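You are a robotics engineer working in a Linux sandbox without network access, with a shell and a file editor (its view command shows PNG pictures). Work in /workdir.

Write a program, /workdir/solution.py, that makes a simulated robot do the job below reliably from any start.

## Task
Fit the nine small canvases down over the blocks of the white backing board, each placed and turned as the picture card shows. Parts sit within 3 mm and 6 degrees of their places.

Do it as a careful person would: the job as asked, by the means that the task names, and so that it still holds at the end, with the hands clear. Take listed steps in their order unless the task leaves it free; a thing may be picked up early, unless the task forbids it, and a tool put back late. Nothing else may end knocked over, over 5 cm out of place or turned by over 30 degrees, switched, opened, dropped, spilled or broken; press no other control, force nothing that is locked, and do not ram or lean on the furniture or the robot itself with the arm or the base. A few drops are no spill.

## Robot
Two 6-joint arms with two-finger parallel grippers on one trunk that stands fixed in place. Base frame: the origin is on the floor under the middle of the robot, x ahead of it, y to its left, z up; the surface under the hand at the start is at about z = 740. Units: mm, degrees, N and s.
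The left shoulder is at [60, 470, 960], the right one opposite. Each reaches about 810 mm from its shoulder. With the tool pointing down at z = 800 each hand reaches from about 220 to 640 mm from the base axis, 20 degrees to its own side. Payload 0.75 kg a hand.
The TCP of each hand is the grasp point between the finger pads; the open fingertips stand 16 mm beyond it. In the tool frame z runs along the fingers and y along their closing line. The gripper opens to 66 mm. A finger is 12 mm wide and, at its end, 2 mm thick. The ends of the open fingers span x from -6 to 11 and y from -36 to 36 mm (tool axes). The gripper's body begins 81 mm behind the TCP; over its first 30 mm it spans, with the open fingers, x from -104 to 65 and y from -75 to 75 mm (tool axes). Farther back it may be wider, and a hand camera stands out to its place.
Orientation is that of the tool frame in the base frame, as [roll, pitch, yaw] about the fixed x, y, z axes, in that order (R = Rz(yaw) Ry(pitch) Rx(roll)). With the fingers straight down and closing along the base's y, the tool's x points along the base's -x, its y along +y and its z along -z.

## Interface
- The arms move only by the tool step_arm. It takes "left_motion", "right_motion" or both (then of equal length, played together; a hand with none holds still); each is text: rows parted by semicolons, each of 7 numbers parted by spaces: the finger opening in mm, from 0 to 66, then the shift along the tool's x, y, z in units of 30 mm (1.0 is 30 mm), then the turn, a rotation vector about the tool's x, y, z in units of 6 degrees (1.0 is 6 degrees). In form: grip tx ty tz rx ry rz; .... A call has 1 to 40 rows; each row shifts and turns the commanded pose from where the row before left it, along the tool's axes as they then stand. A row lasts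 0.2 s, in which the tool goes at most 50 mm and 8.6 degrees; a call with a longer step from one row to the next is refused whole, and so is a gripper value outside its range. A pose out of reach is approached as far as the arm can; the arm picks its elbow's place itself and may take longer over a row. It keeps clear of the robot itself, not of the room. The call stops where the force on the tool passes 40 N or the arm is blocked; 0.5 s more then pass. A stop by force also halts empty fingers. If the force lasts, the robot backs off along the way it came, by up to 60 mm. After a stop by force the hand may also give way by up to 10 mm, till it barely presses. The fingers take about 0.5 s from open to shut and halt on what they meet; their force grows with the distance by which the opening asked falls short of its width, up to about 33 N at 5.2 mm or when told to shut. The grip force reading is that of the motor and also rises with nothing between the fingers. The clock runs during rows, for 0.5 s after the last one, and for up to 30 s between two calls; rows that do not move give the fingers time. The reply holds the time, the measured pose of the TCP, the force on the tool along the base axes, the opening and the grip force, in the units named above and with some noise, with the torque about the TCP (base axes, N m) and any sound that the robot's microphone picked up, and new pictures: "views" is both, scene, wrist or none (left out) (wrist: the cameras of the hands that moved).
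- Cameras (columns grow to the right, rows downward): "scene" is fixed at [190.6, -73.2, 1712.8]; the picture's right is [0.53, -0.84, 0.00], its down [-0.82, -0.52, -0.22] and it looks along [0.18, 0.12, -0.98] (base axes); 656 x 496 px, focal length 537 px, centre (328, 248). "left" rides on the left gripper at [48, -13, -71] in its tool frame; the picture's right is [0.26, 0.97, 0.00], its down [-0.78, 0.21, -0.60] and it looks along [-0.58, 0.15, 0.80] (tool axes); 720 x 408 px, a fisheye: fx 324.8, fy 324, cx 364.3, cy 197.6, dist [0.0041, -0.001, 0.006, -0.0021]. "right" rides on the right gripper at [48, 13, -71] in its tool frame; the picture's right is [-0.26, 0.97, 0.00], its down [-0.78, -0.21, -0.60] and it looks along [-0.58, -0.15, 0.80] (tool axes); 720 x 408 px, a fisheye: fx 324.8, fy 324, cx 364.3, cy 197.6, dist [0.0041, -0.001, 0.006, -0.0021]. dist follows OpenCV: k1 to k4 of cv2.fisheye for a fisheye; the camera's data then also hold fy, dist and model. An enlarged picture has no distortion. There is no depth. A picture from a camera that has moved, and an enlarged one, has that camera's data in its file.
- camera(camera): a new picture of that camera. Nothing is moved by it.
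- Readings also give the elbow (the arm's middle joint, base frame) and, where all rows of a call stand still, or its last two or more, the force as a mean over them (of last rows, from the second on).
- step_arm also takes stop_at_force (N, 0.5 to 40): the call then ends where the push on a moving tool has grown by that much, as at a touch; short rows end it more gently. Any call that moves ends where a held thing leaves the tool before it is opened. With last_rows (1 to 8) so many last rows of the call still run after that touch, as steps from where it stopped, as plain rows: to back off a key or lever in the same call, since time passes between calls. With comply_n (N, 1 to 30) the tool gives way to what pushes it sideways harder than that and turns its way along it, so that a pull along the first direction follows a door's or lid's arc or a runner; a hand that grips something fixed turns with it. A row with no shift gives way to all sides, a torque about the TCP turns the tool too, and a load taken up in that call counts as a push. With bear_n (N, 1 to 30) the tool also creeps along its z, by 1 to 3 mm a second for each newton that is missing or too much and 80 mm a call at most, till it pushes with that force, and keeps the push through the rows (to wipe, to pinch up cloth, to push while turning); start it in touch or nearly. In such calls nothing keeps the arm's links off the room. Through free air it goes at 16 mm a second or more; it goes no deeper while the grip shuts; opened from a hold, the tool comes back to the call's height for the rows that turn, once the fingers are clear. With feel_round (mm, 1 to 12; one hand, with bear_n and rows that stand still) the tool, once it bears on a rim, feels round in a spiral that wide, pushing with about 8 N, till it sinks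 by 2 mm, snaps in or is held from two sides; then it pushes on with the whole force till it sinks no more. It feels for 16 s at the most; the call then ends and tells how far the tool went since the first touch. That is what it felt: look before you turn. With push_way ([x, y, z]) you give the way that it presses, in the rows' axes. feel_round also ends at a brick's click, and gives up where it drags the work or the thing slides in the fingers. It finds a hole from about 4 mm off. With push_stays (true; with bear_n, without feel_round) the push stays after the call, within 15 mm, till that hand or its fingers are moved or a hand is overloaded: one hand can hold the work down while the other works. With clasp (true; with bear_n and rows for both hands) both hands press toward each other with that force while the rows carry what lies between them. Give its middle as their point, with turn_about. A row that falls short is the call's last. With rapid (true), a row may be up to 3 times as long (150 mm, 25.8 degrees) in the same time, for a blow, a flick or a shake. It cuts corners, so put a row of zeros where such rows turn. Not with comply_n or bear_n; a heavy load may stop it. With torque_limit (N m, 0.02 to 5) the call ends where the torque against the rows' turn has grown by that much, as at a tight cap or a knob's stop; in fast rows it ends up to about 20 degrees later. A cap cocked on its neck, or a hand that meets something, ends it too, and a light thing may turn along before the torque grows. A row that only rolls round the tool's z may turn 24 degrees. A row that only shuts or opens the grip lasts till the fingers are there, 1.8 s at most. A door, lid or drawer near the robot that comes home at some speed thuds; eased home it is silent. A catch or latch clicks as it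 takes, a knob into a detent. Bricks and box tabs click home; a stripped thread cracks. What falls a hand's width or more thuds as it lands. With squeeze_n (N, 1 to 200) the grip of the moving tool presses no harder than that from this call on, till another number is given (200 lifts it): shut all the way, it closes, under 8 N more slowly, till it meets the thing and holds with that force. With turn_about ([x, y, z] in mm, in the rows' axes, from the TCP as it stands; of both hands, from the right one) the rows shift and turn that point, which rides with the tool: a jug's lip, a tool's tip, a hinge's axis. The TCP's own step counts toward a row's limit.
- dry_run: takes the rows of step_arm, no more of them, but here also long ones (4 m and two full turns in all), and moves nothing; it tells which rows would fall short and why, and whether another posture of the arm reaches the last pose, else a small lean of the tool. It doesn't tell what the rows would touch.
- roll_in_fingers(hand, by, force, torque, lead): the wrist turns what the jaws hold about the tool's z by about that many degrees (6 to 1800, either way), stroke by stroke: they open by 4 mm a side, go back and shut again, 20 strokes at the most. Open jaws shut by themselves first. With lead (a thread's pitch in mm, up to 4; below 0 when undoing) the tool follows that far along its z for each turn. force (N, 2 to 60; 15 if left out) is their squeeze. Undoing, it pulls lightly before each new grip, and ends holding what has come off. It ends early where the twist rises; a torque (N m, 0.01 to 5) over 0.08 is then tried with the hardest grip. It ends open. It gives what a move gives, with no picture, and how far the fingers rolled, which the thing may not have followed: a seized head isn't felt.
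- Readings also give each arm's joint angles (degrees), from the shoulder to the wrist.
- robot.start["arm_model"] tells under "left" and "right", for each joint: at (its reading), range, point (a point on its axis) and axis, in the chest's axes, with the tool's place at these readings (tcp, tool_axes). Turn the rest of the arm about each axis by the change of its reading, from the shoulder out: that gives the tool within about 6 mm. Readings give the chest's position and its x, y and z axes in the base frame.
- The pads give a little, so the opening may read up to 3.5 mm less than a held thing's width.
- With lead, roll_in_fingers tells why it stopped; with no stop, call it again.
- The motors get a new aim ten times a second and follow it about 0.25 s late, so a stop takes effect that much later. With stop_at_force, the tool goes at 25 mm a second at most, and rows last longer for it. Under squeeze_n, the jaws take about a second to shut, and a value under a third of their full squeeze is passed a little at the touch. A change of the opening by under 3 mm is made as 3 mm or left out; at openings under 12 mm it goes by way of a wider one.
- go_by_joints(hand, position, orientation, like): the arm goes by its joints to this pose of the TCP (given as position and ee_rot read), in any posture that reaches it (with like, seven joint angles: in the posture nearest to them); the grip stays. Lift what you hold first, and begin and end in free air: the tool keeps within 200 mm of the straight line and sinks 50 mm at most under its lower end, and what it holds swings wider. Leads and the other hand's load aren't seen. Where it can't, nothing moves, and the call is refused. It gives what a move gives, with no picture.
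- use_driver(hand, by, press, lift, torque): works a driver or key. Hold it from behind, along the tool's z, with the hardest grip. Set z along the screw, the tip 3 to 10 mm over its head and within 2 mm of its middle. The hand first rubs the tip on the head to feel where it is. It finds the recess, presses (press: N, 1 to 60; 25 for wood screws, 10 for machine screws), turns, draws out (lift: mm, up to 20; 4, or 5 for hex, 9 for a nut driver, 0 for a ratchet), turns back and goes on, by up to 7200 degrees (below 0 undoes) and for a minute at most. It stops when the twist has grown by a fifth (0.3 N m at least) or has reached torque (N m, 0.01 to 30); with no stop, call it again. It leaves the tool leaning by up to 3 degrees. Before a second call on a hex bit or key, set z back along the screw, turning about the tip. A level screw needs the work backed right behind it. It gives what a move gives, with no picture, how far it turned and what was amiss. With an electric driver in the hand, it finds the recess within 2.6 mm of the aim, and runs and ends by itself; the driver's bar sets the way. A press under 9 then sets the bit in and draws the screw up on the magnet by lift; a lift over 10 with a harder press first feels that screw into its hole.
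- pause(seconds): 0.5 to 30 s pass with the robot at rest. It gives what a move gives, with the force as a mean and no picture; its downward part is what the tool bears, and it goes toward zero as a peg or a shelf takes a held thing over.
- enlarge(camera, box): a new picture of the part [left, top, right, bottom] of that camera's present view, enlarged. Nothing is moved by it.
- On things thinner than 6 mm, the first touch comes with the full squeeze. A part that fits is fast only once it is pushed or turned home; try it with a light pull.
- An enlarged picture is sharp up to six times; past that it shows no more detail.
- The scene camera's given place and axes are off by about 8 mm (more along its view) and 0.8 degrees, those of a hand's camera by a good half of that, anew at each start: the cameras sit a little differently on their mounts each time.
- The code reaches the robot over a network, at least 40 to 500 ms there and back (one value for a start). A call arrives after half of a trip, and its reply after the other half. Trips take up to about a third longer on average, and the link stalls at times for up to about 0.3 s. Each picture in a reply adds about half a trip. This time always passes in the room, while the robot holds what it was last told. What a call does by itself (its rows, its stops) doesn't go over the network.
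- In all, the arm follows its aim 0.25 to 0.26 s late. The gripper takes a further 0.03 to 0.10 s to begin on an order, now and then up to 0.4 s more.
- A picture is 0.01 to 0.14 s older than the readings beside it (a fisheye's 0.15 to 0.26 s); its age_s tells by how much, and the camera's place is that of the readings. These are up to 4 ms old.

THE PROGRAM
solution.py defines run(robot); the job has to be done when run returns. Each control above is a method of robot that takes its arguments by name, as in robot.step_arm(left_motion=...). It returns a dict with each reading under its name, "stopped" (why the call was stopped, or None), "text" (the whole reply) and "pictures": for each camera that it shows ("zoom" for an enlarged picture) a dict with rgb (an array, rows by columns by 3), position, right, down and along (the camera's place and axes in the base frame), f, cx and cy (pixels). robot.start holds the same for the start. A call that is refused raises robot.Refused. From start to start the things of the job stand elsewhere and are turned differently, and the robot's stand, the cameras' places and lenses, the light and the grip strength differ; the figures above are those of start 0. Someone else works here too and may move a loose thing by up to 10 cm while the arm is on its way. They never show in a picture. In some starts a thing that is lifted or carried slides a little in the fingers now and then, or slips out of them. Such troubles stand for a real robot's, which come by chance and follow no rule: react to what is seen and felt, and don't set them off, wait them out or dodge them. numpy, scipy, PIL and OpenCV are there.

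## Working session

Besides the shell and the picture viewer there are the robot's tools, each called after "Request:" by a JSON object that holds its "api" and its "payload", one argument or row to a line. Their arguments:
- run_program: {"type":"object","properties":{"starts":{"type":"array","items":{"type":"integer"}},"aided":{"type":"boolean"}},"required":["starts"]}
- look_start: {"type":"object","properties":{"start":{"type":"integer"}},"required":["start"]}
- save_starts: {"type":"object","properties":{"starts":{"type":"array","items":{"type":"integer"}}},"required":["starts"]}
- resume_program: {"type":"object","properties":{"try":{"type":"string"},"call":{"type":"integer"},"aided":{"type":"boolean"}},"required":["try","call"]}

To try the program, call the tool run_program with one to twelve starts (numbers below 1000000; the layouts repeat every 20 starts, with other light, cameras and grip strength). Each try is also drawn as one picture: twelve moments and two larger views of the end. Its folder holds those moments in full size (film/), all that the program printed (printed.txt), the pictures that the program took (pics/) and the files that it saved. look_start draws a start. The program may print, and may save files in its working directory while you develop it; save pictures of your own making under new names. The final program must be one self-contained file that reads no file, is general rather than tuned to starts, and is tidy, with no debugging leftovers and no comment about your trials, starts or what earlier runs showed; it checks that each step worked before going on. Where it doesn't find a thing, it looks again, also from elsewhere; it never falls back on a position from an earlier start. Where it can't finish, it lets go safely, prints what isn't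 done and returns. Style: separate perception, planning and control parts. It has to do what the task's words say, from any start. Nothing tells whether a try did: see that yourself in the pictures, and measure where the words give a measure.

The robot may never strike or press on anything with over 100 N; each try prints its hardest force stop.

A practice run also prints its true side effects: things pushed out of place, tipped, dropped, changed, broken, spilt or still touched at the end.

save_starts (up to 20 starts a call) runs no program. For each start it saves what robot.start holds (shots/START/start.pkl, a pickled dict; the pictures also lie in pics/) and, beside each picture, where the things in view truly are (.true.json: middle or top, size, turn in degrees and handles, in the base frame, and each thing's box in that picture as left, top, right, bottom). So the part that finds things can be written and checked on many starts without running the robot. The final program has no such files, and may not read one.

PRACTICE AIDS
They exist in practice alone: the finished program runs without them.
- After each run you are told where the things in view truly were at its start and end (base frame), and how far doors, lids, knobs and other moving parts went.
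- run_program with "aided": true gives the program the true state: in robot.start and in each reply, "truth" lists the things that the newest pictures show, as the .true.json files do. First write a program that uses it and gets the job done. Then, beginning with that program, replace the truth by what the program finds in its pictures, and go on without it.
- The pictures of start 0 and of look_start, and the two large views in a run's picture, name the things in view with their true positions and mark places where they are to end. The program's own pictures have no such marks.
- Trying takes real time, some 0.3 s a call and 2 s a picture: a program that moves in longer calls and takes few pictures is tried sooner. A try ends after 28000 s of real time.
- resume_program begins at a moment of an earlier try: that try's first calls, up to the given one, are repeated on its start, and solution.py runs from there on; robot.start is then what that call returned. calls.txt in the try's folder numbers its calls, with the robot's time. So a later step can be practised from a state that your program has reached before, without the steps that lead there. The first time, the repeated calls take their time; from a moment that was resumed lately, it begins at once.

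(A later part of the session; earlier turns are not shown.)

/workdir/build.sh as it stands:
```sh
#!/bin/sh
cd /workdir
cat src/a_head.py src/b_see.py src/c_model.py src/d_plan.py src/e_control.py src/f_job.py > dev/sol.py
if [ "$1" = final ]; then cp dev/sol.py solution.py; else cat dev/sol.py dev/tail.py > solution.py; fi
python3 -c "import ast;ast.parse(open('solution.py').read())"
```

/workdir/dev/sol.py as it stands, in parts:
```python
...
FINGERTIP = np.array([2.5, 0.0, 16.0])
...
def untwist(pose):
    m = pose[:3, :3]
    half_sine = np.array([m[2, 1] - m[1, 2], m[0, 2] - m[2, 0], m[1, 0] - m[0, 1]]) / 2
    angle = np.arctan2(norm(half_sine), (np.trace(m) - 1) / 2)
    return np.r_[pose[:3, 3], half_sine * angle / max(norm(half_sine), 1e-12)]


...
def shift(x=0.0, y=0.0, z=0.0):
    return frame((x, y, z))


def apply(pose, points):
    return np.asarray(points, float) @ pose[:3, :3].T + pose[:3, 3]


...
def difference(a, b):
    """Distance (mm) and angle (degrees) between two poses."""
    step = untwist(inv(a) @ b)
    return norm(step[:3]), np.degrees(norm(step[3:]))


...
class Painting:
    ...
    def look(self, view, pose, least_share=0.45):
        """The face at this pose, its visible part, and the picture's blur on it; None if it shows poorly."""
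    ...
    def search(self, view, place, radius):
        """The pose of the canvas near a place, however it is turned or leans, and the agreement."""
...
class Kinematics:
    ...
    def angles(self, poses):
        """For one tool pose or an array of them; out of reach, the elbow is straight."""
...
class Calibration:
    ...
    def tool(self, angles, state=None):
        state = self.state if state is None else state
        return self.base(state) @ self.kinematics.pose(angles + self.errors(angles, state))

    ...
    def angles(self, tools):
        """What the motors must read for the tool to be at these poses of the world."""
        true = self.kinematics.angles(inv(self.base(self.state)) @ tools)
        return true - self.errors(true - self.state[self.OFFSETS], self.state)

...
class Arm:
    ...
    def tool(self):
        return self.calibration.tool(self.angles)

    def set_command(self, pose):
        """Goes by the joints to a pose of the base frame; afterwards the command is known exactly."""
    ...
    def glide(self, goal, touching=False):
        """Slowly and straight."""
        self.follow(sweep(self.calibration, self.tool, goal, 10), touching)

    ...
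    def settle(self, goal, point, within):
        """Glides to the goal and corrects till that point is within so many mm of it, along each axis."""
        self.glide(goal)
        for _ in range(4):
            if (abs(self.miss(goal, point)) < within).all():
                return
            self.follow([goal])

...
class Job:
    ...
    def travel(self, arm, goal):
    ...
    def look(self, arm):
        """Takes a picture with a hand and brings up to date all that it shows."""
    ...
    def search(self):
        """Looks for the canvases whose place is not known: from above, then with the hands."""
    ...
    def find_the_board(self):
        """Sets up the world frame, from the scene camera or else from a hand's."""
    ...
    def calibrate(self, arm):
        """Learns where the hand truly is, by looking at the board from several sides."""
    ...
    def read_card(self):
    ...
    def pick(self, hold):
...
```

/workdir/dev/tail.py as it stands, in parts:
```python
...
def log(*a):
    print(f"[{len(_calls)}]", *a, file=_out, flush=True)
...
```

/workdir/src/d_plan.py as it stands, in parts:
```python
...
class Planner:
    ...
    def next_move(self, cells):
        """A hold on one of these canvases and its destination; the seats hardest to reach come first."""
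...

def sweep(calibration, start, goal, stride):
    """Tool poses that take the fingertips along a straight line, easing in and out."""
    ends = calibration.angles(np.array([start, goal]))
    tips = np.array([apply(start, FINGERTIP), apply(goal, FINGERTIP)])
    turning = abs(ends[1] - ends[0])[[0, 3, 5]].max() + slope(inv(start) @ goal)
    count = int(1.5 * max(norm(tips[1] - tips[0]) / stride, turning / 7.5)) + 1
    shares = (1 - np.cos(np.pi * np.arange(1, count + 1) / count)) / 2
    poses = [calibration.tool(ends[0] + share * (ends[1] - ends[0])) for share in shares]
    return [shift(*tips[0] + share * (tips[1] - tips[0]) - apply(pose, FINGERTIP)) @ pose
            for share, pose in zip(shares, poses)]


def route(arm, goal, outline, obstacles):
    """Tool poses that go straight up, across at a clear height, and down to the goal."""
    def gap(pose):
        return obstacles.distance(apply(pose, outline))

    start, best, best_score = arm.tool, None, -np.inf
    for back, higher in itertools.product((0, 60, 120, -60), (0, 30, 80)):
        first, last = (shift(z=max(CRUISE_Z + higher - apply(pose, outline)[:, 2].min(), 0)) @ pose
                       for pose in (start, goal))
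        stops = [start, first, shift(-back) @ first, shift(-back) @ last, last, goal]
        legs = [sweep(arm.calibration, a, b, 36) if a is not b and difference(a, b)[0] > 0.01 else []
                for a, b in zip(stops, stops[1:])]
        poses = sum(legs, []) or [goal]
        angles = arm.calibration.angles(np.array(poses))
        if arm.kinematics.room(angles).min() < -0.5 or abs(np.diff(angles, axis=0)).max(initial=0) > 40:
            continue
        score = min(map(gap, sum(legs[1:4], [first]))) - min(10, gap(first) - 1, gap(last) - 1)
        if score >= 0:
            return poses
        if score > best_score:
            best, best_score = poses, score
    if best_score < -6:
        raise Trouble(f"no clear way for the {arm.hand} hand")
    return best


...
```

```bash
cd /workdir; cat runs/009_start0/log.txt | head -150
```

```text
[4] BOARD [399.  60. 761.] yaw 0.0 slope 0.0
[6]   board 483 surprise [ 0.3 13.4  1.2]
[8]   board 436 surprise [ 0.7 -0.7  0.1]
[10]   board 406 surprise [ 1.5 -0.6  0.4]
[13]   board 396 surprise [-1.7 -1.   0. ]
[16]   board 453 surprise [ 1.  -0.5  0.7]
[19]   board 393 surprise [-0.2  0.3  0.4]
[19] CAL left [-0.2  0.4 -0.6  2.6  1.9 -1.4] [-1.1  0.1 -0.3] [0.5 0.3 0.9]
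[22]   board 475 surprise [-4.4  7.5  4.4]
[24]   board 421 surprise [ 0.1 -0.1  0.2]
[26]   board 404 surprise [6.2 5.4 2.5]
[28]   board 419 surprise [-0.7  0.3 -0.1]
[31]   board 468 surprise [ 0.5 -0.5  0.1]
[33]   board 405 surprise [-0.   0.1  0.1]
[33] CAL right [ 0.1 -0.1  0.1  0.9 -1.4 -0.7] [-3.  -2.1 -5.2] [0.5 0.4 1.2]
[37] CARD [274.  -22.9 105.5] [-86.4  -7.2  49.8]
[37] SEARCH ['purple', 'blue', 'teal', 'pink', 'white', 'green', 'red', 'orange', 'yellow']
[41]  found {'blu': [-78, 297, 11], 'tea': [84, 226, 11], 'whi': [114, 313, 10], 'gre': [-77, 219, 13], 'yel': [-1, 209, 13], 'pur': [34, -270, 11], 'pin': [-12, -156, 10], 'red': [120, -230, 12], 'ora': [-100, -156, 10]}
[41] PICK left teal [ 83.6 225.5  10.9] yaw 135.8 slope 0.9 tip [  0.    0.  -11.2] lean 16.0 roll 0.0 side 90.0 t 66.0
[44]   settle 1 [-1.2  0.8 -0.7] rot 0.4
[45]   settle 1 [-0.3  0.5  0.3] rot 0.3
[51]   hold tip [  0.1   0.3 -11. ] lean 15.6 roll -0.0 side 89.8 | was tip [  0.   -0.3 -11. ] lean 16.0 roll 0.0 side 89.8 w 49.1 match 0.95
[51]   board 276 surprise [-0.5 -0.5 -0.5]
[51]  LOWER teal SEAT [ 68. -68.  18.] yaw 0.0 slope 0.0
[52]   settle 1 [ 0.1 -0.6  1. ] rot 0.2
[53]   touch [ 1.2 -1.6 12.6] [1.6, -0.6, 17.8]
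[54]   touch [ 1.8 -2.7 19.6] [-12.3, 15.1, 18.2]
[55]   touch [ 2.3 -4.1 28.2] [-12.2, 15.5, 24.8]
[56] TROUBLE <run_path>.Trouble: the canvas did not go down
[58]   hold tip [  0.3  -0.8 -12.7] lean 19.1 roll -1.9 side 90.1 | was tip [  0.1   0.3 -11. ] lean 15.6 roll -0.0 side 89.8 w 49.1 match 0.94
[58]   board 266 surprise [-1.   0.9 -0.6]
[58]  LOWER teal SEAT [ 68. -68.  18.] yaw 0.0 slope 0.0
[60]   settle 2 [-0.4  0.2 -1.3] rot 0.5
[61]   touch [ 1.  -0.6  4.5] [0.8, 0.2, 8.1]
[67]   board 294 surprise [-0.5  0.4 -0.2]
[67]   saw teal [ 0.6 -0.   0.9] yaw 0.1 slope 0.6 moved 0.8 0.5 match 0.96
[67] PICK left blue [-78.1 297.2  11.1] yaw 175.3 slope 0.4 tip [  0.   0. -13.] lean -0.0 roll 0.0 side 90.0 t 164.9
[70]   board 282 surprise [-1.6  1.1 -0.9]
[70]   saw white [112.5 315.3   7. ] yaw 36.9 slope 15.3 moved 3.8 0.3 match 0.90
[70]   saw green [-77.5 220.6  10.3] yaw -160.3 slope 0.1 moved 3.2 0.4 match 0.95
[71]   settle 1 [ 1.3 -1.2  2.8] rot 0.7
[73]   settle 2 [ 1.5 -0.3  1. ] rot 0.1
[79]   hold tip [  0.3   0.5 -11.3] lean -0.2 roll -0.3 side 89.8 | was tip [ -1.7   0.6 -11.6] lean -0.0 roll 0.1 side 90.1 w 49.1 match 0.97
[79]   board 199 surprise [-0.3  0.2 -0.3]
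[79]   saw yellow [ -0.4 211.3   9.1] yaw 4.8 slope 0.7 moved 4.3 1.0 match 0.74
[79]  LOWER blue SEAT [68.  0. 18.] yaw 0.0 slope 0.0
[81]   settle 2 [-0.2 -0.4  0.8] rot 0.1
[82]   touch [-0.3 -0.   3.8] [-10.0, 9.4, 8.8]
[88]   board 288 surprise [-0.3 -0.3 -0.5]
[88]   saw blue [ 0.3 -0.3  1. ] yaw 0.1 slope 0.2 moved 0.6 0.2 match 0.98
[88] PICK left white [112.5 315.3   7. ] yaw 36.9 slope 15.3 tip [ -0.  -15.  -12.1] lean -8.0 roll 0.0 side 90.0 t 207.1
[91]   settle 1 [-0.9 -0.5 -0.1] rot 0.2
[92]   settle 1 [ 0.4  0.7 -0.6] rot 0.4
[97]   hold tip [  0.3 -15.7 -11.5] lean -7.7 roll -0.3 side 88.1 | was tip [  2.2 -14.9 -12. ] lean -8.1 roll -0.3 side 89.5 w 49.5 match 0.93
[97]   board 144 surprise [0.  0.1 0.4]
[97]  LOWER white SEAT [ 0.  0. 18.] yaw 0.0 slope 0.0
[99]   settle 2 [-0.3 -0.3  0.3] rot 0.1
[100]   touch [-0.5  0.2  3.5] [-3.4, 2.9, 9.0]
[106]   board 230 surprise [ 0.1 -0.1 -0.3]
[106]   saw white [-0.7 -0.3  1.1] yaw -0.2 slope 0.3 moved 0.8 0.6 match 0.95
[106] PICK left green [-77.5 220.6  10.3] yaw -160.3 slope 0.1 tip [  0.   0. -13.] lean -0.0 roll 0.0 side 90.0 t 236.5
[108]   board 236 surprise [-0.7  1.1 -0.2]
[109]   settle 1 [ 0.7 -0.1  2.1] rot 0.2
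[110]   settle 1 [-0.8 -0.4  0.5] rot 0.5
[115]   hold tip [  0.3   0.3 -11.9] lean -0.1 roll -0.4 side 89.5 | was tip [  0.7   0.4 -12.5] lean -0.1 roll -0.2 side 89.5 w 49.1 match 0.98
[115]   board 180 surprise [-0.4  0.2 -0.2]
[115]  LOWER green SEAT [  0. -68.  18.] yaw 0.0 slope 0.0
[116]   settle 1 [ 0.  -0.4 -2.2] rot 0.3
[117]   touch [ 0.7 -1.3 12.5] [2.4, -2.3, 19.7]
[118]   touch [ 0.5 -4.  14.8] [-1.0, 1.7, 19.3]
[119]   touch [ 0.9 -4.1 24. ] [-6.6, 8.8, 25.2]
[120] TROUBLE <run_path>.Trouble: the canvas did not go down
[122]   hold tip [  0.3  -2.  -13.1] lean 13.7 roll -0.9 side 89.7 | was tip [  0.3   0.3 -11.9] lean -0.1 roll -0.4 side 89.5 w 49.1 match 0.98
[122]   board 175 surprise [-0.2  0.5 -0.5]
[122]  LOWER green SEAT [  0. -68.  18.] yaw 0.0 slope 0.0
[123]   settle 1 [ 0.1  0.1 -0.2] rot 0.3
[124]   touch [ 1.  -1.3 12.8] [-4.9, 8.8, 15.8]
[125]   touch [ 1.  -1.8 19.4] [-12.4, 18.0, 21.8]
[126]   touch [ 1.4 -4.6 27.3] [-13.3, 18.7, 28.2]
[127] TROUBLE <run_path>.Trouble: the canvas did not go down
[129]   hold tip [  0.6  -4.3 -15. ] lean 19.3 roll -2.9 side 90.0 | was tip [  0.3  -2.  -13.1] lean 13.7 roll -0.9 side 89.7 w 49.5 match 0.98
[129]   board 198 surprise [-0.1  0.1 -0. ]
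[131]   hold tip [  0.6  -4.3 -14.9] lean 19.4 roll -3.1 side 90.0 | was tip [  0.6  -4.3 -15. ] lean 19.3 roll -2.9 side 90.0 w 49.5 match 0.98
[131]  LOWER green REST [-140.  185.    9.] yaw -30.0 slope 0.0
[134]   settle 3 [ 0.5 -0.1  0.7] rot 0.2
[135]   touch [ 0.7 -0.9  3.6] [-1.4, 4.6, 16.9]
[141]   saw green [-138.9  183.7   10.2] yaw -29.8 slope 0.4 moved 0.9 0.8 match 0.98
[141] PICK left yellow [  0.3 211.1  10.6] yaw 5.2 slope 0.2 tip [  0.   0. -13.] lean -0.0 roll 0.0 side -0.0 t 300.2
[144]   settle 1 [-1.2 -1.4 -0.6] rot 0.4
[145]   settle 1 [-1.   0.2 -0.2] rot 0.4
[150]   hold tip [ -1.3  -0.4 -12.8] lean 0.4 roll -0.6 side -0.2 | was tip [ -1.7  -0.8 -13.3] lean 0.4 roll -0.6 side 0.0 w 49.1 match 0.86
[150]   board 143 surprise [-0.3 -0.3 -0. ]
[150]  LOWER yellow SEAT [-68. -68.  18.] yaw 0.0 slope 0.0
[152]   settle 2 [-0.8  0.5 -1.8] rot 0.3
[153]   touch [0.2 0.3 3.2] [-4.4, 6.6, 6.8]
[159]   board 221 surprise [0.1 0.2 0. ]
[159]   saw yellow [0.2 0.  0.8] yaw 0.0 slope 0.3 moved 0.6 0.5 match 0.93
[159] PICK right purple [  34.4 -270.3   11.3] yaw -166.9 slope 0.6 tip [  0.   0. -13.] lean -0.0 roll 0.0 side -0.0 t 109.1
[163]   board 73 surprise [-1.8  1.4  0.3]
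[165]   settle 2 [ 0.2  0.9 -0.1] rot 0.4
[166]   settle 1 [ 0.1 -1.3 -0.7] rot 0.3
[172]   hold tip [  0.2  -0.1 -13.5] lean -0.0 roll 0.3 side -0.2 | was tip [ -0.    0.9 -13.6] lean -0.0 roll 0.3 side 0.0 w 49.1 match 0.92
[172]   board 62 surprise [-0.9  1.3  0.2]
[172]   saw white [-3.3 -0.3  1.9] yaw -0.1 slope 0.3 moved 3.1 0.4 match 0.88
[172]  LOWER purple REST [-146.  -30.    9.] yaw 0.0 slope 0.0
[174]   settle 2 [-0.2 -0.9 -1.1] rot 0.2
[175]   touch [-0.6 -0.6  2.6] [-1.5, -5.4, 8.9]
[181]   board 123 surprise [-0.7  0.4 -0.2]
[181]   saw purple [-147.9  -30.3   10.1] yaw 0.3 slope 0.3 moved 1.9 0.5 match 0.98
[181] PICK left pink [ -12.2 -154.8   10.2] yaw -107.1 slope 0.1 tip [ -0.  -15.  -10.4] lean 24.0 roll 0.0 side -90.0 t 333.9
[186]   settle 1 [-0.3 -0.8  0.3] rot 0.3
[188]   settle 2 [-0.5 -0.  -0.3] rot 0.3
[193]   hold tip [ -0.3 -15.3 -11. ] lean 24.4 roll 0.2 side -89.5 | was tip [ -0.4 -15.7 -11.1] lean 23.9 roll 0.1 side -89.8 w 49.5 match 0.97
[193]   board 142 surprise [-0.3 -0.2  0.2]
[193]   saw white [-0.4  0.4  0.7] yaw -0.0 slope 0.1 moved 3.3 0.2 match 0.94
[193]  LOWER pink SEAT [ 0. 68. 18.] yaw 0.0 slope 0.0
[197]   settle 4 [ 0.2  0.5 -1.5] rot 0.4
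[198]   touch [-0.4  0.5  3.7] [-3.6, 3.5, 8.0]
[204]   board 171 surprise [-0.1 -0.2  0.3]
[204]   saw pink [-0.6  0.4  0.7] yaw 0.0 slope 1.1 moved 0.1 1.2 match 0.98
[204] PICK right red [ 119.7 -230.2   12.2] yaw 21.7 slope 0.5 tip [ -0.  -15.  -11.2] lean 16.0 roll 0.0 side -90.0 t 382.9
[210]   settle 3 [-1.   0.2 -1. ] rot 0.3
[211]   settle 1 [-0.9 -0.7 -0.2] rot 0.4
[216]   hold tip [ -0.5 -15.  -11. ] lean 15.4 roll -0.7 side -89.6 | was tip [ -0.8 -15.  -11.3] lean 16.1 roll -0.3 side -89.8 w 49.1 match 0.92
[216]   board 150 surprise [-1.7  0.1 -0. ]
[216]  LOWER red SEAT [-68.  68.  18.] yaw 0.0 slope 0.0
[218]   settle 2 [-0.2 -0.2 -0.3] rot 0.4
[219]   touch [ 1.4  3.  14.2] [-11.1, -21.9, 14.2]
[220]   touch [ 1.6  5.2 18.7] [-5.4, -10.5, 19.3]
[221] STOPPED stopped in row 6 (right hand): the force on the tool passed its limit at 40 N (the readings are from after the stop); the commanded pose is now the measured one
[222] TROUBLE <run_path>.Trouble: the right arm stopped: stopped in row 6 (right hand): the force on the tool passed its limit at 40 N (the readings are from after the stop); the commanded pose is now the measured one
[224]   hold tip [ -0.1 -12.2 -11.6] lean 29.9 roll 0.0 side -89.9 | was tip [ -0.5 -15.  -11. ] lean 15.4 roll -0.7 side -89.6 w 49.1 match 0.95
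[224]   board 130 surprise [-0.8  0.3 -0.1]
[224]  LOWER red SEAT [-68.  68.  18.] yaw 0.0 slope 0.0
[225]   settle 1 [-0.  -0.7 -1. ] rot 0.5
[226]   touch [0.7 0.3 3.4] [-1.4, -4.7, 9.9]
[232]   board 204 surprise [-0.5 -0.1 -0.4]
[232]   saw red [0.3 0.4 1. ] yaw -0.1 slope 0.9 moved 0.8 0.8 match 0.89
[232] PICK right orange [-100.3 -155.3    9.4] yaw -139.6 slope 0.3 tip [  0.   0. -13.] lean -0.0 roll 0.0 side -90.0 t 468.1
[235]   board 66 surprise [ 0.  -0.1  0.1]
[235]   saw blue [-0.5 -0.9  0.8] yaw 0.1 slope 0.1 moved 3.7 0.4 match 0.96
[236]   settle 1 [ 0.2  0.1 -1.3] rot 0.1
[237]   settle 1 [-0.5 -0.2 -0.5] rot 0.1
[243]   hold tip [ -0.1   0.3 -13. ] lean 0.1 roll 0.0 side -89.9 | was tip [  0.4  -0.5 -13.3] lean -0.2 roll 0.1 side -90.2 w 49.1 match 0.94
[243]  LOWER orange SEAT [-68.   0.  18.] yaw 0.0 slope 0.0
[244]   settle 1 [-0.2 -0.7 -1.6] rot 0.4
[245]   touch [ 0.2 -0.   3.5] [2.4, 5.8, 12.4]
[251]   saw orange [0.1 0.4 0.5] yaw 0.0 slope 0.1 moved 0.4 0.1 match 0.97
[251] PICK left green [-138.9  183.7   10.2] yaw -29.8 slope 0.4 tip [  0.   0. -13.] lean -0.0 roll 0.0 side 90.0 t 427.4
[256]   settle 2 [-0.3 -0.1 -0.8] rot 0.5
```

View /workdir/runs/009_start0/film.png

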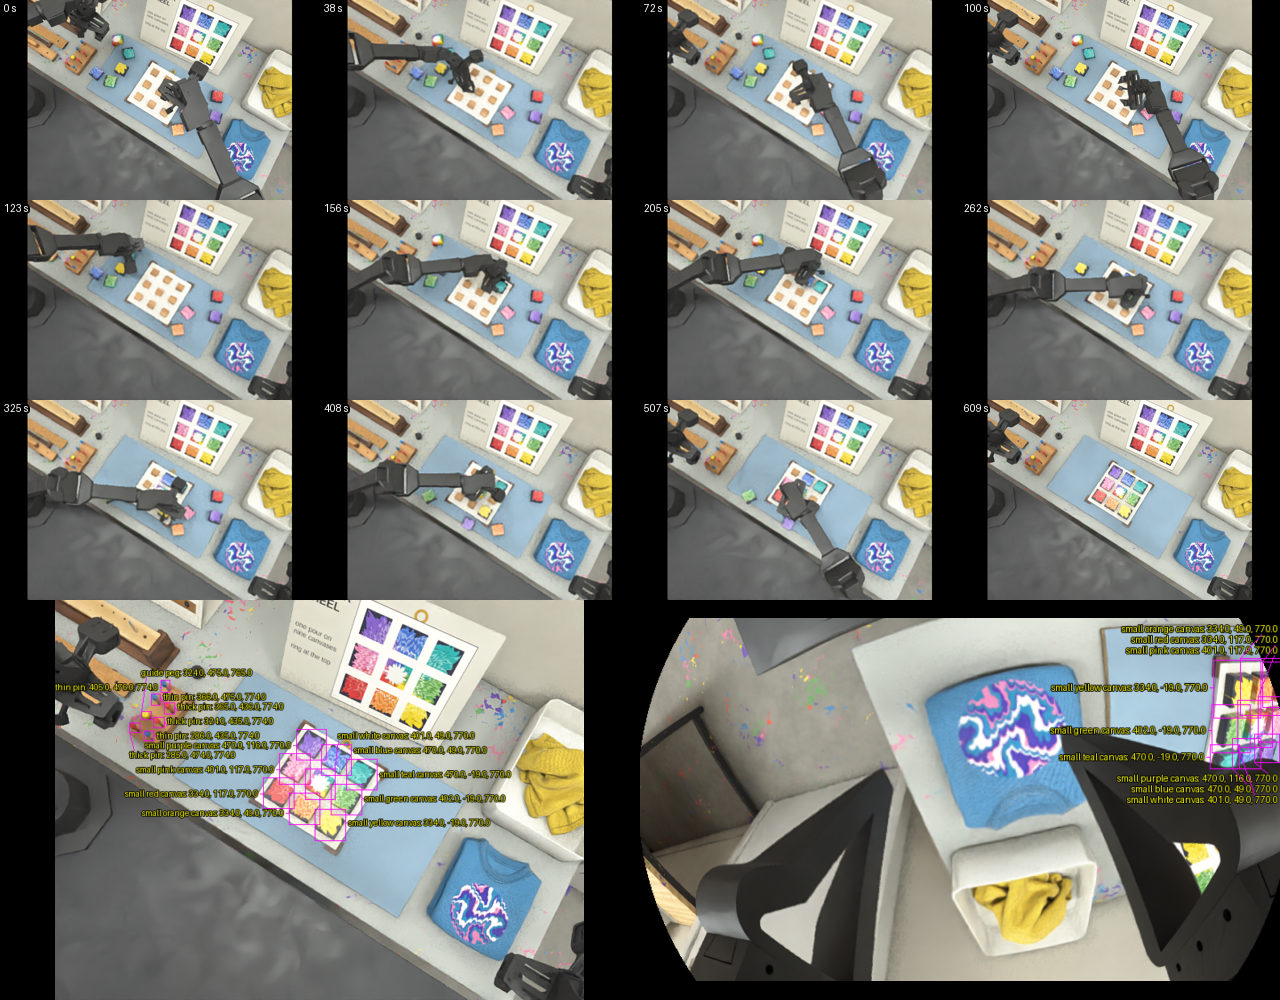

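```bash
cd /workdir; tail -n +151 runs/009_start0/log.txt | tail -22; sed -n '1,70p' runs/009_start0/calls.txt | awk '{printf "%s:%s:%s ", $1,$2,substr($4,1,4)}'; ls -la --time-style=full-iso runs/009_start0/pics | awk '{print $7,$9}' | grep png | sed -n '1~6p' | cut -c1-8,19-; du -sh runs/009_start0; python3 - <<'E'
import pickle
S,C=pickle.load(open('runs/009_start0/calls.pkl','rb'))
n=[k[[x for x in k if 'motion' in x][0]].count(';')+1 for name,k,r in C if name=='step_arm']
print(len(n),sum(n),sum(name in('camera','enlarge') for name,k,r in C))
E
```

```text
[257]   settle 1 [-1.2 -0.5  0.7] rot 0.6
[262]   hold tip [  0.2  -1.7 -11.8] lean 0.1 roll -0.1 side 89.3 | was tip [ -1.5  -1.8 -12.2] lean 0.1 roll 0.2 side 89.3 w 49.1 match 0.98
[262]  LOWER green SEAT [  0. -68.  18.] yaw 0.0 slope 0.0
[267]   settle 5 [-0.5 -0.1 -2.5] rot 0.2
[268]   touch [-0.5  0.   3.3] [4.4, -6.6, 15.4]
[274]   saw green [-0.6 -0.4  1. ] yaw 0.0 slope 0.3 moved 0.8 0.4 match 0.98
[274] PICK left purple [-148.4  -30.1    8.7] yaw 0.5 slope 0.1 tip [  0.   0. -13.] lean -0.0 roll 0.0 side -0.0 t 550.0
[278]   settle 2 [-1.2  1.  -0.9] rot 0.3
[279]   settle 1 [-0.8  0.3 -0.6] rot 0.2
[284]   hold tip [ -1.4  -0.2 -12.9] lean 0.5 roll 0.2 side -0.1 | was tip [ -0.9   0.1 -13.5] lean 0.1 roll 0.0 side -0.1 w 49.1 match 0.92
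[284]  LOWER purple SEAT [68. 68. 18.] yaw 0.0 slope 0.0
[289]   settle 5 [-1.2  0.4 -2.4] rot 0.7
[290]   touch [ 0.6 -0.2 12.1] [-3.0, 2.3, 25.7]
[291]   touch [ 0.9 -0.3 18.8] [-10.9, 10.7, 27.3]
[292]   touch [ 1.  -0.  17.7] [-11.1, 11.9, 29.1]
[298]   saw purple [ 0.  -0.1  1.1] yaw -0.0 slope 0.1 moved 3.5 0.4 match 0.96
[298] PICK left white [-3.4  0.2 19.8] yaw 0.3 slope 0.4 tip [  0.   0. -13.] lean -0.0 roll 0.0 side -0.0 t 585.7
[302] PICK left white [-0.6  0.  20.2] yaw -0.2 slope 0.2 tip [  0.   0. -13.] lean -0.0 roll 0.0 side 180.0 t 590.7
[306] cpu 21
1:1.5:go_b 2:3.7:go_b 3:3.9:came 4:4.4:enla 5:8.6:step 6:8.7:came 7:11.2:step 8:11.3:came 9:15.7:step 10:15.8:came 11:24.7:step 12:29.2:step 13:29.3:came 14:38.2:step 15:45.9:step 16:46.0:came 17:55.0:step 18:59.6:step 19:59.8:came 20:66.0:step 21:70.7:step 22:70.8:came 23:72.3:step 24:72.5:came 25:78.1:step 26:78.3:came 27:81.4:step 28:81.5:came 29:90.4:step 30:95.2:step 31:95.4:came 32:99.2:step 33:99.4:came 34:99.7:came 35:105.1:step 36:105.2:came 37:105.5:enla 38:109.1:step 39:109.2:came 40:109.5:enla 41:116.0:enla 42:123.2:step 43:123.4:came 44:125.2:step 45:126.6:step 46:127.7:step 47:129.3:step 48:131.2:step 49:139.9:step 50:143.1:step 51:143.3:came 52:144.9:step 53:146.6:step 54:148.0:step 55:149.9:step 56:151.7:step 57:153.0:step 58:153.1:came 59:154.8:step 60:155.8:step 61:157.3:step 62:158.3:step 63:160.0:step 64:162.2:step 65:163.3:step 66:164.9:step 67:165.1:came 68:174.1:step 69:175.8:step 70:175.9:came 00:00:00 000_left.png
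00:00:00 009_left.png
00:00:00 031_right.png
00:00:00 047_right.png
00:00:00 066_left.png
00:00:00 112_left.png
00:00:00 156_left.png
00:00:00 194_right.png
00:00:00 242_right.png
00:00:00 289_right.png
00:00:00 338_left.png
37M	runs/009_start0
242 2024 61
```

```bash
cd /workdir; python3 - <<'E'
s=open('src/d_plan.py').read()
a=s.index("def sweep(");b=s.index("def route(")
s=s[:a]+'''def sweep(calibration, start, goal, stride):
    """Tool poses that take the fingertips along a straight line, easing in and out."""
    ends = calibration.angles(np.array([start, goal]))
    tips = np.array([apply(start, FINGERTIP), apply(goal, FINGERTIP)])
    turning = sum(difference(calibration.tool(a), calibration.tool(b))[1]
                  for a, b in itertools.pairwise(np.linspace(*ends, 7)))
    count = int(max(norm(tips[1] - tips[0]) / stride, turning / 7.6) + 2.3)
    speeds = np.minimum(np.minimum(np.arange(count), np.arange(count)[::-1]) / 2.5 + 0.3, 1)
    shares = np.cumsum(speeds) / speeds.sum()
    poses = [calibration.tool(ends[0] + share * (ends[1] - ends[0])) for share in shares]
    return [shift(*tips[0] + share * (tips[1] - tips[0]) - apply(pose, FINGERTIP)) @ pose
            for share, pose in zip(shares, poses)]


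'''+s[b:]
open('src/d_plan.py','w').write(s)
E
./build.sh; python3 --version; cat >> solution.py <<'E'

def _work(self):
    for arm in self.arms: arm.set_command(arm.home)
    self.find_the_board(); arm=self.arms[0]; self.calibrate(arm); self.arms=[arm]
    self.read_card(); self.search()
    cell=(1,0); hold,_=self.planner.next_move([cell]); self.pick(hold); hold=self.held
    target=self.table.seats[(0,1)]
    self.travel(arm, shift(z=35)@target@hold.grasp); self.look(arm)
    np.set_printoptions(precision=2)
    def where():
        p=inv(target)@arm.tool@inv(hold.grasp); return apply(p,[0,0,-18])+[0,0,18], np.degrees(untwist(p)[3:])
    rng=np.random.default_rng(1)
    offs=[(r*np.cos(a),r*np.sin(a)) for r in (1.0,1.6,2.2,3.0) for a in np.radians([0,90,180,270])]+[tuple(rng.uniform(-2,2,2)) for _ in range(12)]
    for k,o in enumerate(offs):
        goal=shift(*o)@target@hold.grasp; middle=apply(inv(hold.grasp),[0,0,-18])
        arm.settle(shift(z=15)@goal,middle,(.7,.7,2)); a=where()
        arm.glide(shift(z=6)@goal,touching=True); b=where()
        log('TRIAL',np.array(o),'above',a[0],'touch',*b,'IN' if b[0][2]<8.5 else 'ON')
        if b[0][2]>8.5 and k%2:
            arm.glide(shift(z=1)@goal,touching=True); log('TRIAL    more',*where())
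        arm.glide(shift(z=17)@goal)
        if k%4==3: self.look(arm)
    for n in range(6):
        goal=target@hold.grasp
        arm.settle(shift(z=15)@goal,middle,(.5,.5,2)); arm.glide(shift(z=4)@goal,touching=True)
        if where()[0][2]<8: break
    for o in ((3,0),(-3,0),(0,3),(0,-3),(0,0)):
        arm.glide(shift(*o,3)@goal,touching=True); a=where(); self.look(arm); self.look(arm); log('TRIAL side',o,*a,'seen',*where())
Job.work=_work
E
```

```text
Python 3.13.15
```

Request:
{"api": "run_program", "payload": {
  "starts": [0]
}}

```text
start 0: the program ran to its end; ended at 258 s after 184 calls; force stops 0; side effects: panel blue is still touched; picture: runs/010_start0/film.png
truly, at the start (base frame, mm): small purple canvas middle [435.0, -221.0, 761.0], turned 103.0 degrees; small blue canvas middle [322.0, 348.0, 761.0], turned 85.0 degrees; small teal canvas middle [484.0, 276.0, 761.0], turned 46.0 degrees; small pink canvas middle [388.0, -106.0, 761.0], turned 163.0 degrees; small white canvas middle [515.0, 362.0, 758.0], turned -51.0 degrees; small green canvas middle [323.0, 270.0, 761.0], turned 109.0 degrees; small red canvas middle [521.0, -181.0, 761.0], turned -68.0 degrees; small orange canvas middle [300.0, -106.0, 761.0], turned 130.0 degrees; small yellow canvas middle [400.0, 260.0, 761.0], turned -85.0 degrees; thick pin middle [365.0, 436.0, 774.0], turned 90.0 degrees; thick pin middle [324.0, 435.0, 774.0], turned 90.0 degrees; thin pin middle [405.0, 476.0, 774.0], turned 90.0 degrees; thin pin middle [366.0, 475.0, 774.0], turned 90.0 degrees; thin pin middle [286.0, 435.0, 774.0], turned 90.0 degrees; backing board middle [411.0, 50.0, 762.0], turned -90.0 degrees; guide peg middle [324.0, 475.0, 765.0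], turned 90.0 degrees
truly, at the end (base frame, mm): small purple canvas middle [435.0, -221.0, 761.0], turned 103.0 degrees; small blue canvas middle [399.0, 119.0, 772.0], turned -90.0 degrees; small teal canvas middle [484.0, 276.0, 761.0], turned 46.0 degrees; small pink canvas middle [388.0, -106.0, 761.0], turned 163.0 degrees; small white canvas middle [515.0, 363.0, 758.0], turned -51.0 degrees; small green canvas middle [323.0, 270.0, 761.0], turned 109.0 degrees; small red canvas middle [521.0, -181.0, 761.0], turned -68.0 degrees; small orange canvas middle [300.0, -106.0, 761.0], turned 130.0 degrees; small yellow canvas middle [400.0, 260.0, 761.0], turned -85.0 degrees; backing board middle [410.0, 51.0, 762.0], turned -90.0 degrees; blue lesson board middle [400.0, 50.0, 749.0], turned -90.0 degrees; folded paint shirt middle [380.0, -385.0, 771.0], turned -89.0 degrees; folded paint shirt middle [390.0, -381.0, 750.0], turned -91.0 degrees; picture card middle [696.0, 79.0, 873.0], turned -85.0 degrees; thick pin middle [365.0, 436.0, 774.0], turned 90.0 degrees; thick pin middle [324.0, 435.0, 774.0], turned 90.0 degrees
Not fitted: [(1, 1), (1, 0), (1, -1), (0, 1), (0, 0), (0, -1), (-1, 1), (-1, 0), (-1, -1)]
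```

```bash
cd /workdir; grep 'TRIAL\|hold\|board\|Error\|CAL' runs/010_start0/log.txt | sed 's/| was.*//' | tail -n +8
```

```text
[28]   board 301 surprise [ 1.4  0.4 -0.4]
[35]   hold tip [  0.1  -1.3 -13. ] lean 0.2 roll -0.1 side 90.4 
[35]   board 120 surprise [-0.2 -0.6  0.2]
[39] TRIAL [1. 0.] above [ 0.42 -0.47 14.26] touch [ 0.77 -0.61  9.32] [-0.1  -0.08 -0.35] ON
[42] TRIAL [0. 1.] above [-0.05  1.05 13.44] touch [-0.24 -0.09  6.8 ] [-0.22 -0.1   0.32] IN
[46] TRIAL [-1.  0.] above [-1.18 -0.36 15.03] touch [-1.06 -0.56  9.2 ] [-0.21 -0.    0.13] ON
[49] TRIAL [-0. -1.] above [ 0.33 -0.71 15.04] touch [ 0.91 -1.6  10.02] [-0.1  -0.11  0.15] ON
[50] TRIAL    more [ 1.12 -1.76  9.6 ] [-0.21 -0.21  0.05]
[52]   hold tip [  0.15  -1.26 -13.54] lean 1.7 roll -0.3 side 90.3 
[52]   board 109 surprise [ 0.18 -0.31 -0.06]
[55] TRIAL [1.6 0. ] above [ 1.99  0.17 14.79] touch [ 2.44 -0.88 11.16] [-0.26 -0.26  0.45] ON
[58] TRIAL [0.  1.6] above [ 0.38  0.97 15.39] touch [-0.05  0.4   7.32] [-0.47 -0.01  0.09] IN
[64] TRIAL [-1.6  0. ] above [-2.24 -0.27 14.57] touch [ 0.22 -0.97  9.37] [-0.17 -0.44 -0.06] ON
[68] TRIAL [-0.  -1.6] above [ 0.19 -1.86 14.97] touch [ 0.62 -1.21  9.96] [-0.16  0.05  0.23] ON
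[69] TRIAL    more [ 1.01 -1.29  9.68] [-0.06 -0.14 -0.06]
[71]   hold tip [  0.14  -1.25 -13.81] lean 2.3 roll -0.4 side 90.3 
[71]   board 105 surprise [-0.07 -0.06  0.14]
[73] TRIAL [2.2 0. ] above [ 2.56  0.61 15.63] touch [ 2.93  0.12 11.28] [-0.1  -0.24 -0.11] ON
[77] TRIAL [0.  2.2] above [ 0.6   2.47 15.62] touch [ 0.31  2.35 11.17] [-0.21 -0.21 -0.23] ON
[78] TRIAL    more [0.24 0.03 1.66] [-0.24 -0.51 -0.25]
[82] TRIAL [-2.2  0. ] above [-2.24 -0.63 14.79] touch [-0.55  0.47  6.25] [-0.33 -0.21 -0.16] IN
[85] TRIAL [-0.  -2.2] above [-0.38 -2.17 13.4 ] touch [ 1.38 -3.97 10.54] [-0.51 -0.46  0.29] ON
[86] TRIAL    more [ 1.44 -4.56 10.51] [-0.72 -0.52 -0.31]
[88]   hold tip [  0.22  -1.66 -14.14] lean 5.2 roll -0.8 side 90.1 
[88]   board 113 surprise [ 0.34 -0.7  -0.04]
[92] TRIAL [3. 0.] above [ 2.59  0.3  14.55] touch [ 2.88 -0.85 11.4 ] [-0.36 -0.17 -0.24] ON
[95] TRIAL [0. 3.] above [ 0.25  3.33 15.57] touch [ 0.21  3.21 11.43] [-0.17 -0.09  0.23] ON
[96] TRIAL    more [0.61 0.6  8.76] [-0.79 -0.26  0.13]
[100] TRIAL [-3.  0.] above [-3.22 -0.22 15.26] touch [-1.11 -1.03 10.6 ] [-0.48 -0.4   0.26] ON
[106] TRIAL [-0. -3.] above [ 0.3  -2.49 14.55] touch [ 0.86 -3.54 11.1 ] [-0.36 -0.23  0.46] ON
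[107] TRIAL    more [ 0.93 -4.65  9.58] [-0.58 -0.39 -0.13]
[109]   hold tip [  0.25  -2.36 -14.68] lean 9.7 roll -1.1 side 89.9 
[109]   board 117 surprise [-0.67 -0.27 -0.01]
[115] TRIAL [0.05 1.8 ] above [ 0.55  2.64 15.37] touch [ 2.26  0.89 11.24] [-0.26 -0.57 -0.2 ] ON
[119] TRIAL [-1.42  1.79] above [-1.95  2.11 14.97] touch [-0.29  0.49  8.14] [-0.27 -0.28 -0.17] IN
[124] TRIAL [-0.75 -0.31] above [-0.44 -0.27 15.18] touch [-0.66  0.69  6.87] [ 0.15 -0.11 -0.1 ] IN
[127] TRIAL [ 1.31 -0.36] above [ 0.97 -0.01 15.95] touch [0.52 0.   5.37] [ 0.15  0.1  -0.33] IN
[129]   hold tip [  0.3   -2.32 -14.73] lean 9.6 roll -1.0 side 89.8 
[129]   board 124 surprise [-0.17 -0.25  0.02]
[131] TRIAL [ 0.2  -1.89] above [ 0.42 -1.34 15.01] touch [ 0.75 -0.6   9.53] [ 0.17 -0.09 -0.13] ON
[136] TRIAL [1.01 0.15] above [ 1.3   0.47 15.52] touch [0.51 0.3  6.6 ] [-0.15 -0.05 -0.16] IN
[143] TRIAL [-0.68  1.15] above [-0.82  1.81 14.93] touch [-0.07  0.39  6.41] [-0.16 -0.06  0.04] IN
[147] TRIAL [-0.79 -0.19] above [-0.87 -0.2  15.22] touch [ 0.09 -0.32 10.02] [-0.04 -0.28 -0.  ] ON
[148] TRIAL    more [ 0.01 -0.89  9.51] [-0.15 -0.46 -0.27]
[150]   hold tip [  0.29  -2.41 -14.77] lean 10.2 roll -1.0 side 89.7 
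[150]   board 110 surprise [0.49 0.02 0.21]
[152] TRIAL [-1.46 -0.39] above [-1.49 -0.92 16.29] touch [-0.68  0.59  5.01] [ 0.19 -0.24  0.12] IN
[155] TRIAL [-1.19 -0.95] above [-1.42 -0.92 13.49] touch [ 0.   -1.93 11.36] [-0.29 -0.25  0.24] ON
[156] TRIAL    more [ 0.45 -2.13  9.84] [-0.62 -0.49 -0.33]
[159] TRIAL [ 1.   -0.88] above [ 1.63 -1.51 16.97] touch [ 2.59 -2.54 11.54] [-0.49 -0.41 -0.12] ON
[164] TRIAL [-0.06  1.92] above [-0.41  1.78 15.2 ] touch [0.12 0.23 9.87] [-0.3  -0.13  0.2 ] ON
[165] TRIAL    more [-0.3   0.1   1.96] [-0.34 -0.18 -0.12]
[167]   hold tip [  0.33  -2.7  -15.09] lean 11.9 roll -1.2 side 89.7 
[167]   board 114 surprise [ 0.42 -0.46  0.09]
[171]   hold tip [  0.37  -2.69 -15.06] lean 11.8 roll -1.3 side 89.7 
[171]   board 101 surprise [ 0.04 -0.05  0.5 ]
[172]   hold tip [  0.37  -2.69 -15.07] lean 11.9 roll -1.3 side 89.7 
[172]   board 101 surprise [-0.   -0.02  0.29]
[172] TRIAL side (3, 0) [0.09 0.19 1.52] [ 0.15  0.41 -0.  ] seen [0.1  0.15 1.79] [0.11 0.47 0.01]
[174]   hold tip [  0.35  -2.69 -15.07] lean 11.9 roll -1.3 side 89.7 
[174]   board 100 surprise [ 0.24  0.16 -0.18]
[175]   hold tip [  0.35  -2.7  -15.06] lean 11.9 roll -1.3 side 89.7 
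[175]   board 100 surprise [ 0.07  0.05 -0.05]
[175] TRIAL side (-3, 0) [-1.14  0.19  2.87] [-0.12 -0.09 -0.17] seen [-0.82  0.32  2.73] [-0.12 -0.13 -0.14]
[177]   hold tip [  0.34  -2.67 -15.1 ] lean 11.8 roll -1.2 side 89.7 
[177]   board 102 surprise [ 0.1  -0.21 -0.07]
[178]   hold tip [  0.37  -2.7  -15.04] lean 11.9 roll -1.3 side 89.7 
[178]   board 101 surprise [-0.   -0.06  0.03]
[178] TRIAL side (0, 3) [-0.94  0.51  3.01] [-0.33 -0.21 -0.13] seen [-0.8   0.33  2.93] [-0.29 -0.22 -0.13]
[180]   hold tip [  0.37  -2.68 -15.07] lean 11.9 roll -1.2 side 89.7 
[180]   board 101 surprise [-0.16  0.19  0.24]
[181]   hold tip [  0.39  -2.74 -14.99] lean 12.0 roll -1.2 side 89.7 
[181]   board 102 surprise [-0.11  0.06  0.14]
[181] TRIAL side (0, -3) [ 0.15 -0.61  1.67] [0.36 0.19 0.5 ] seen [ 0.03 -0.4   1.73] [0.43 0.1  0.47]
[183]   hold tip [  0.39  -2.72 -15.01] lean 11.9 roll -1.2 side 89.7 
[183]   board 102 surprise [-0.14 -0.2  -0.06]
[184]   hold tip [  0.39  -2.7  -15.04] lean 11.9 roll -1.2 side 89.7 
[184]   board 102 surprise [-0.08  0.    0.03]
[184] TRIAL side (0, 0) [ 0.01 -0.06  3.11] [ 0.12 -0.07  0.2 ] seen [-0.05 -0.24  3.11] [ 0.05 -0.03  0.21]
```

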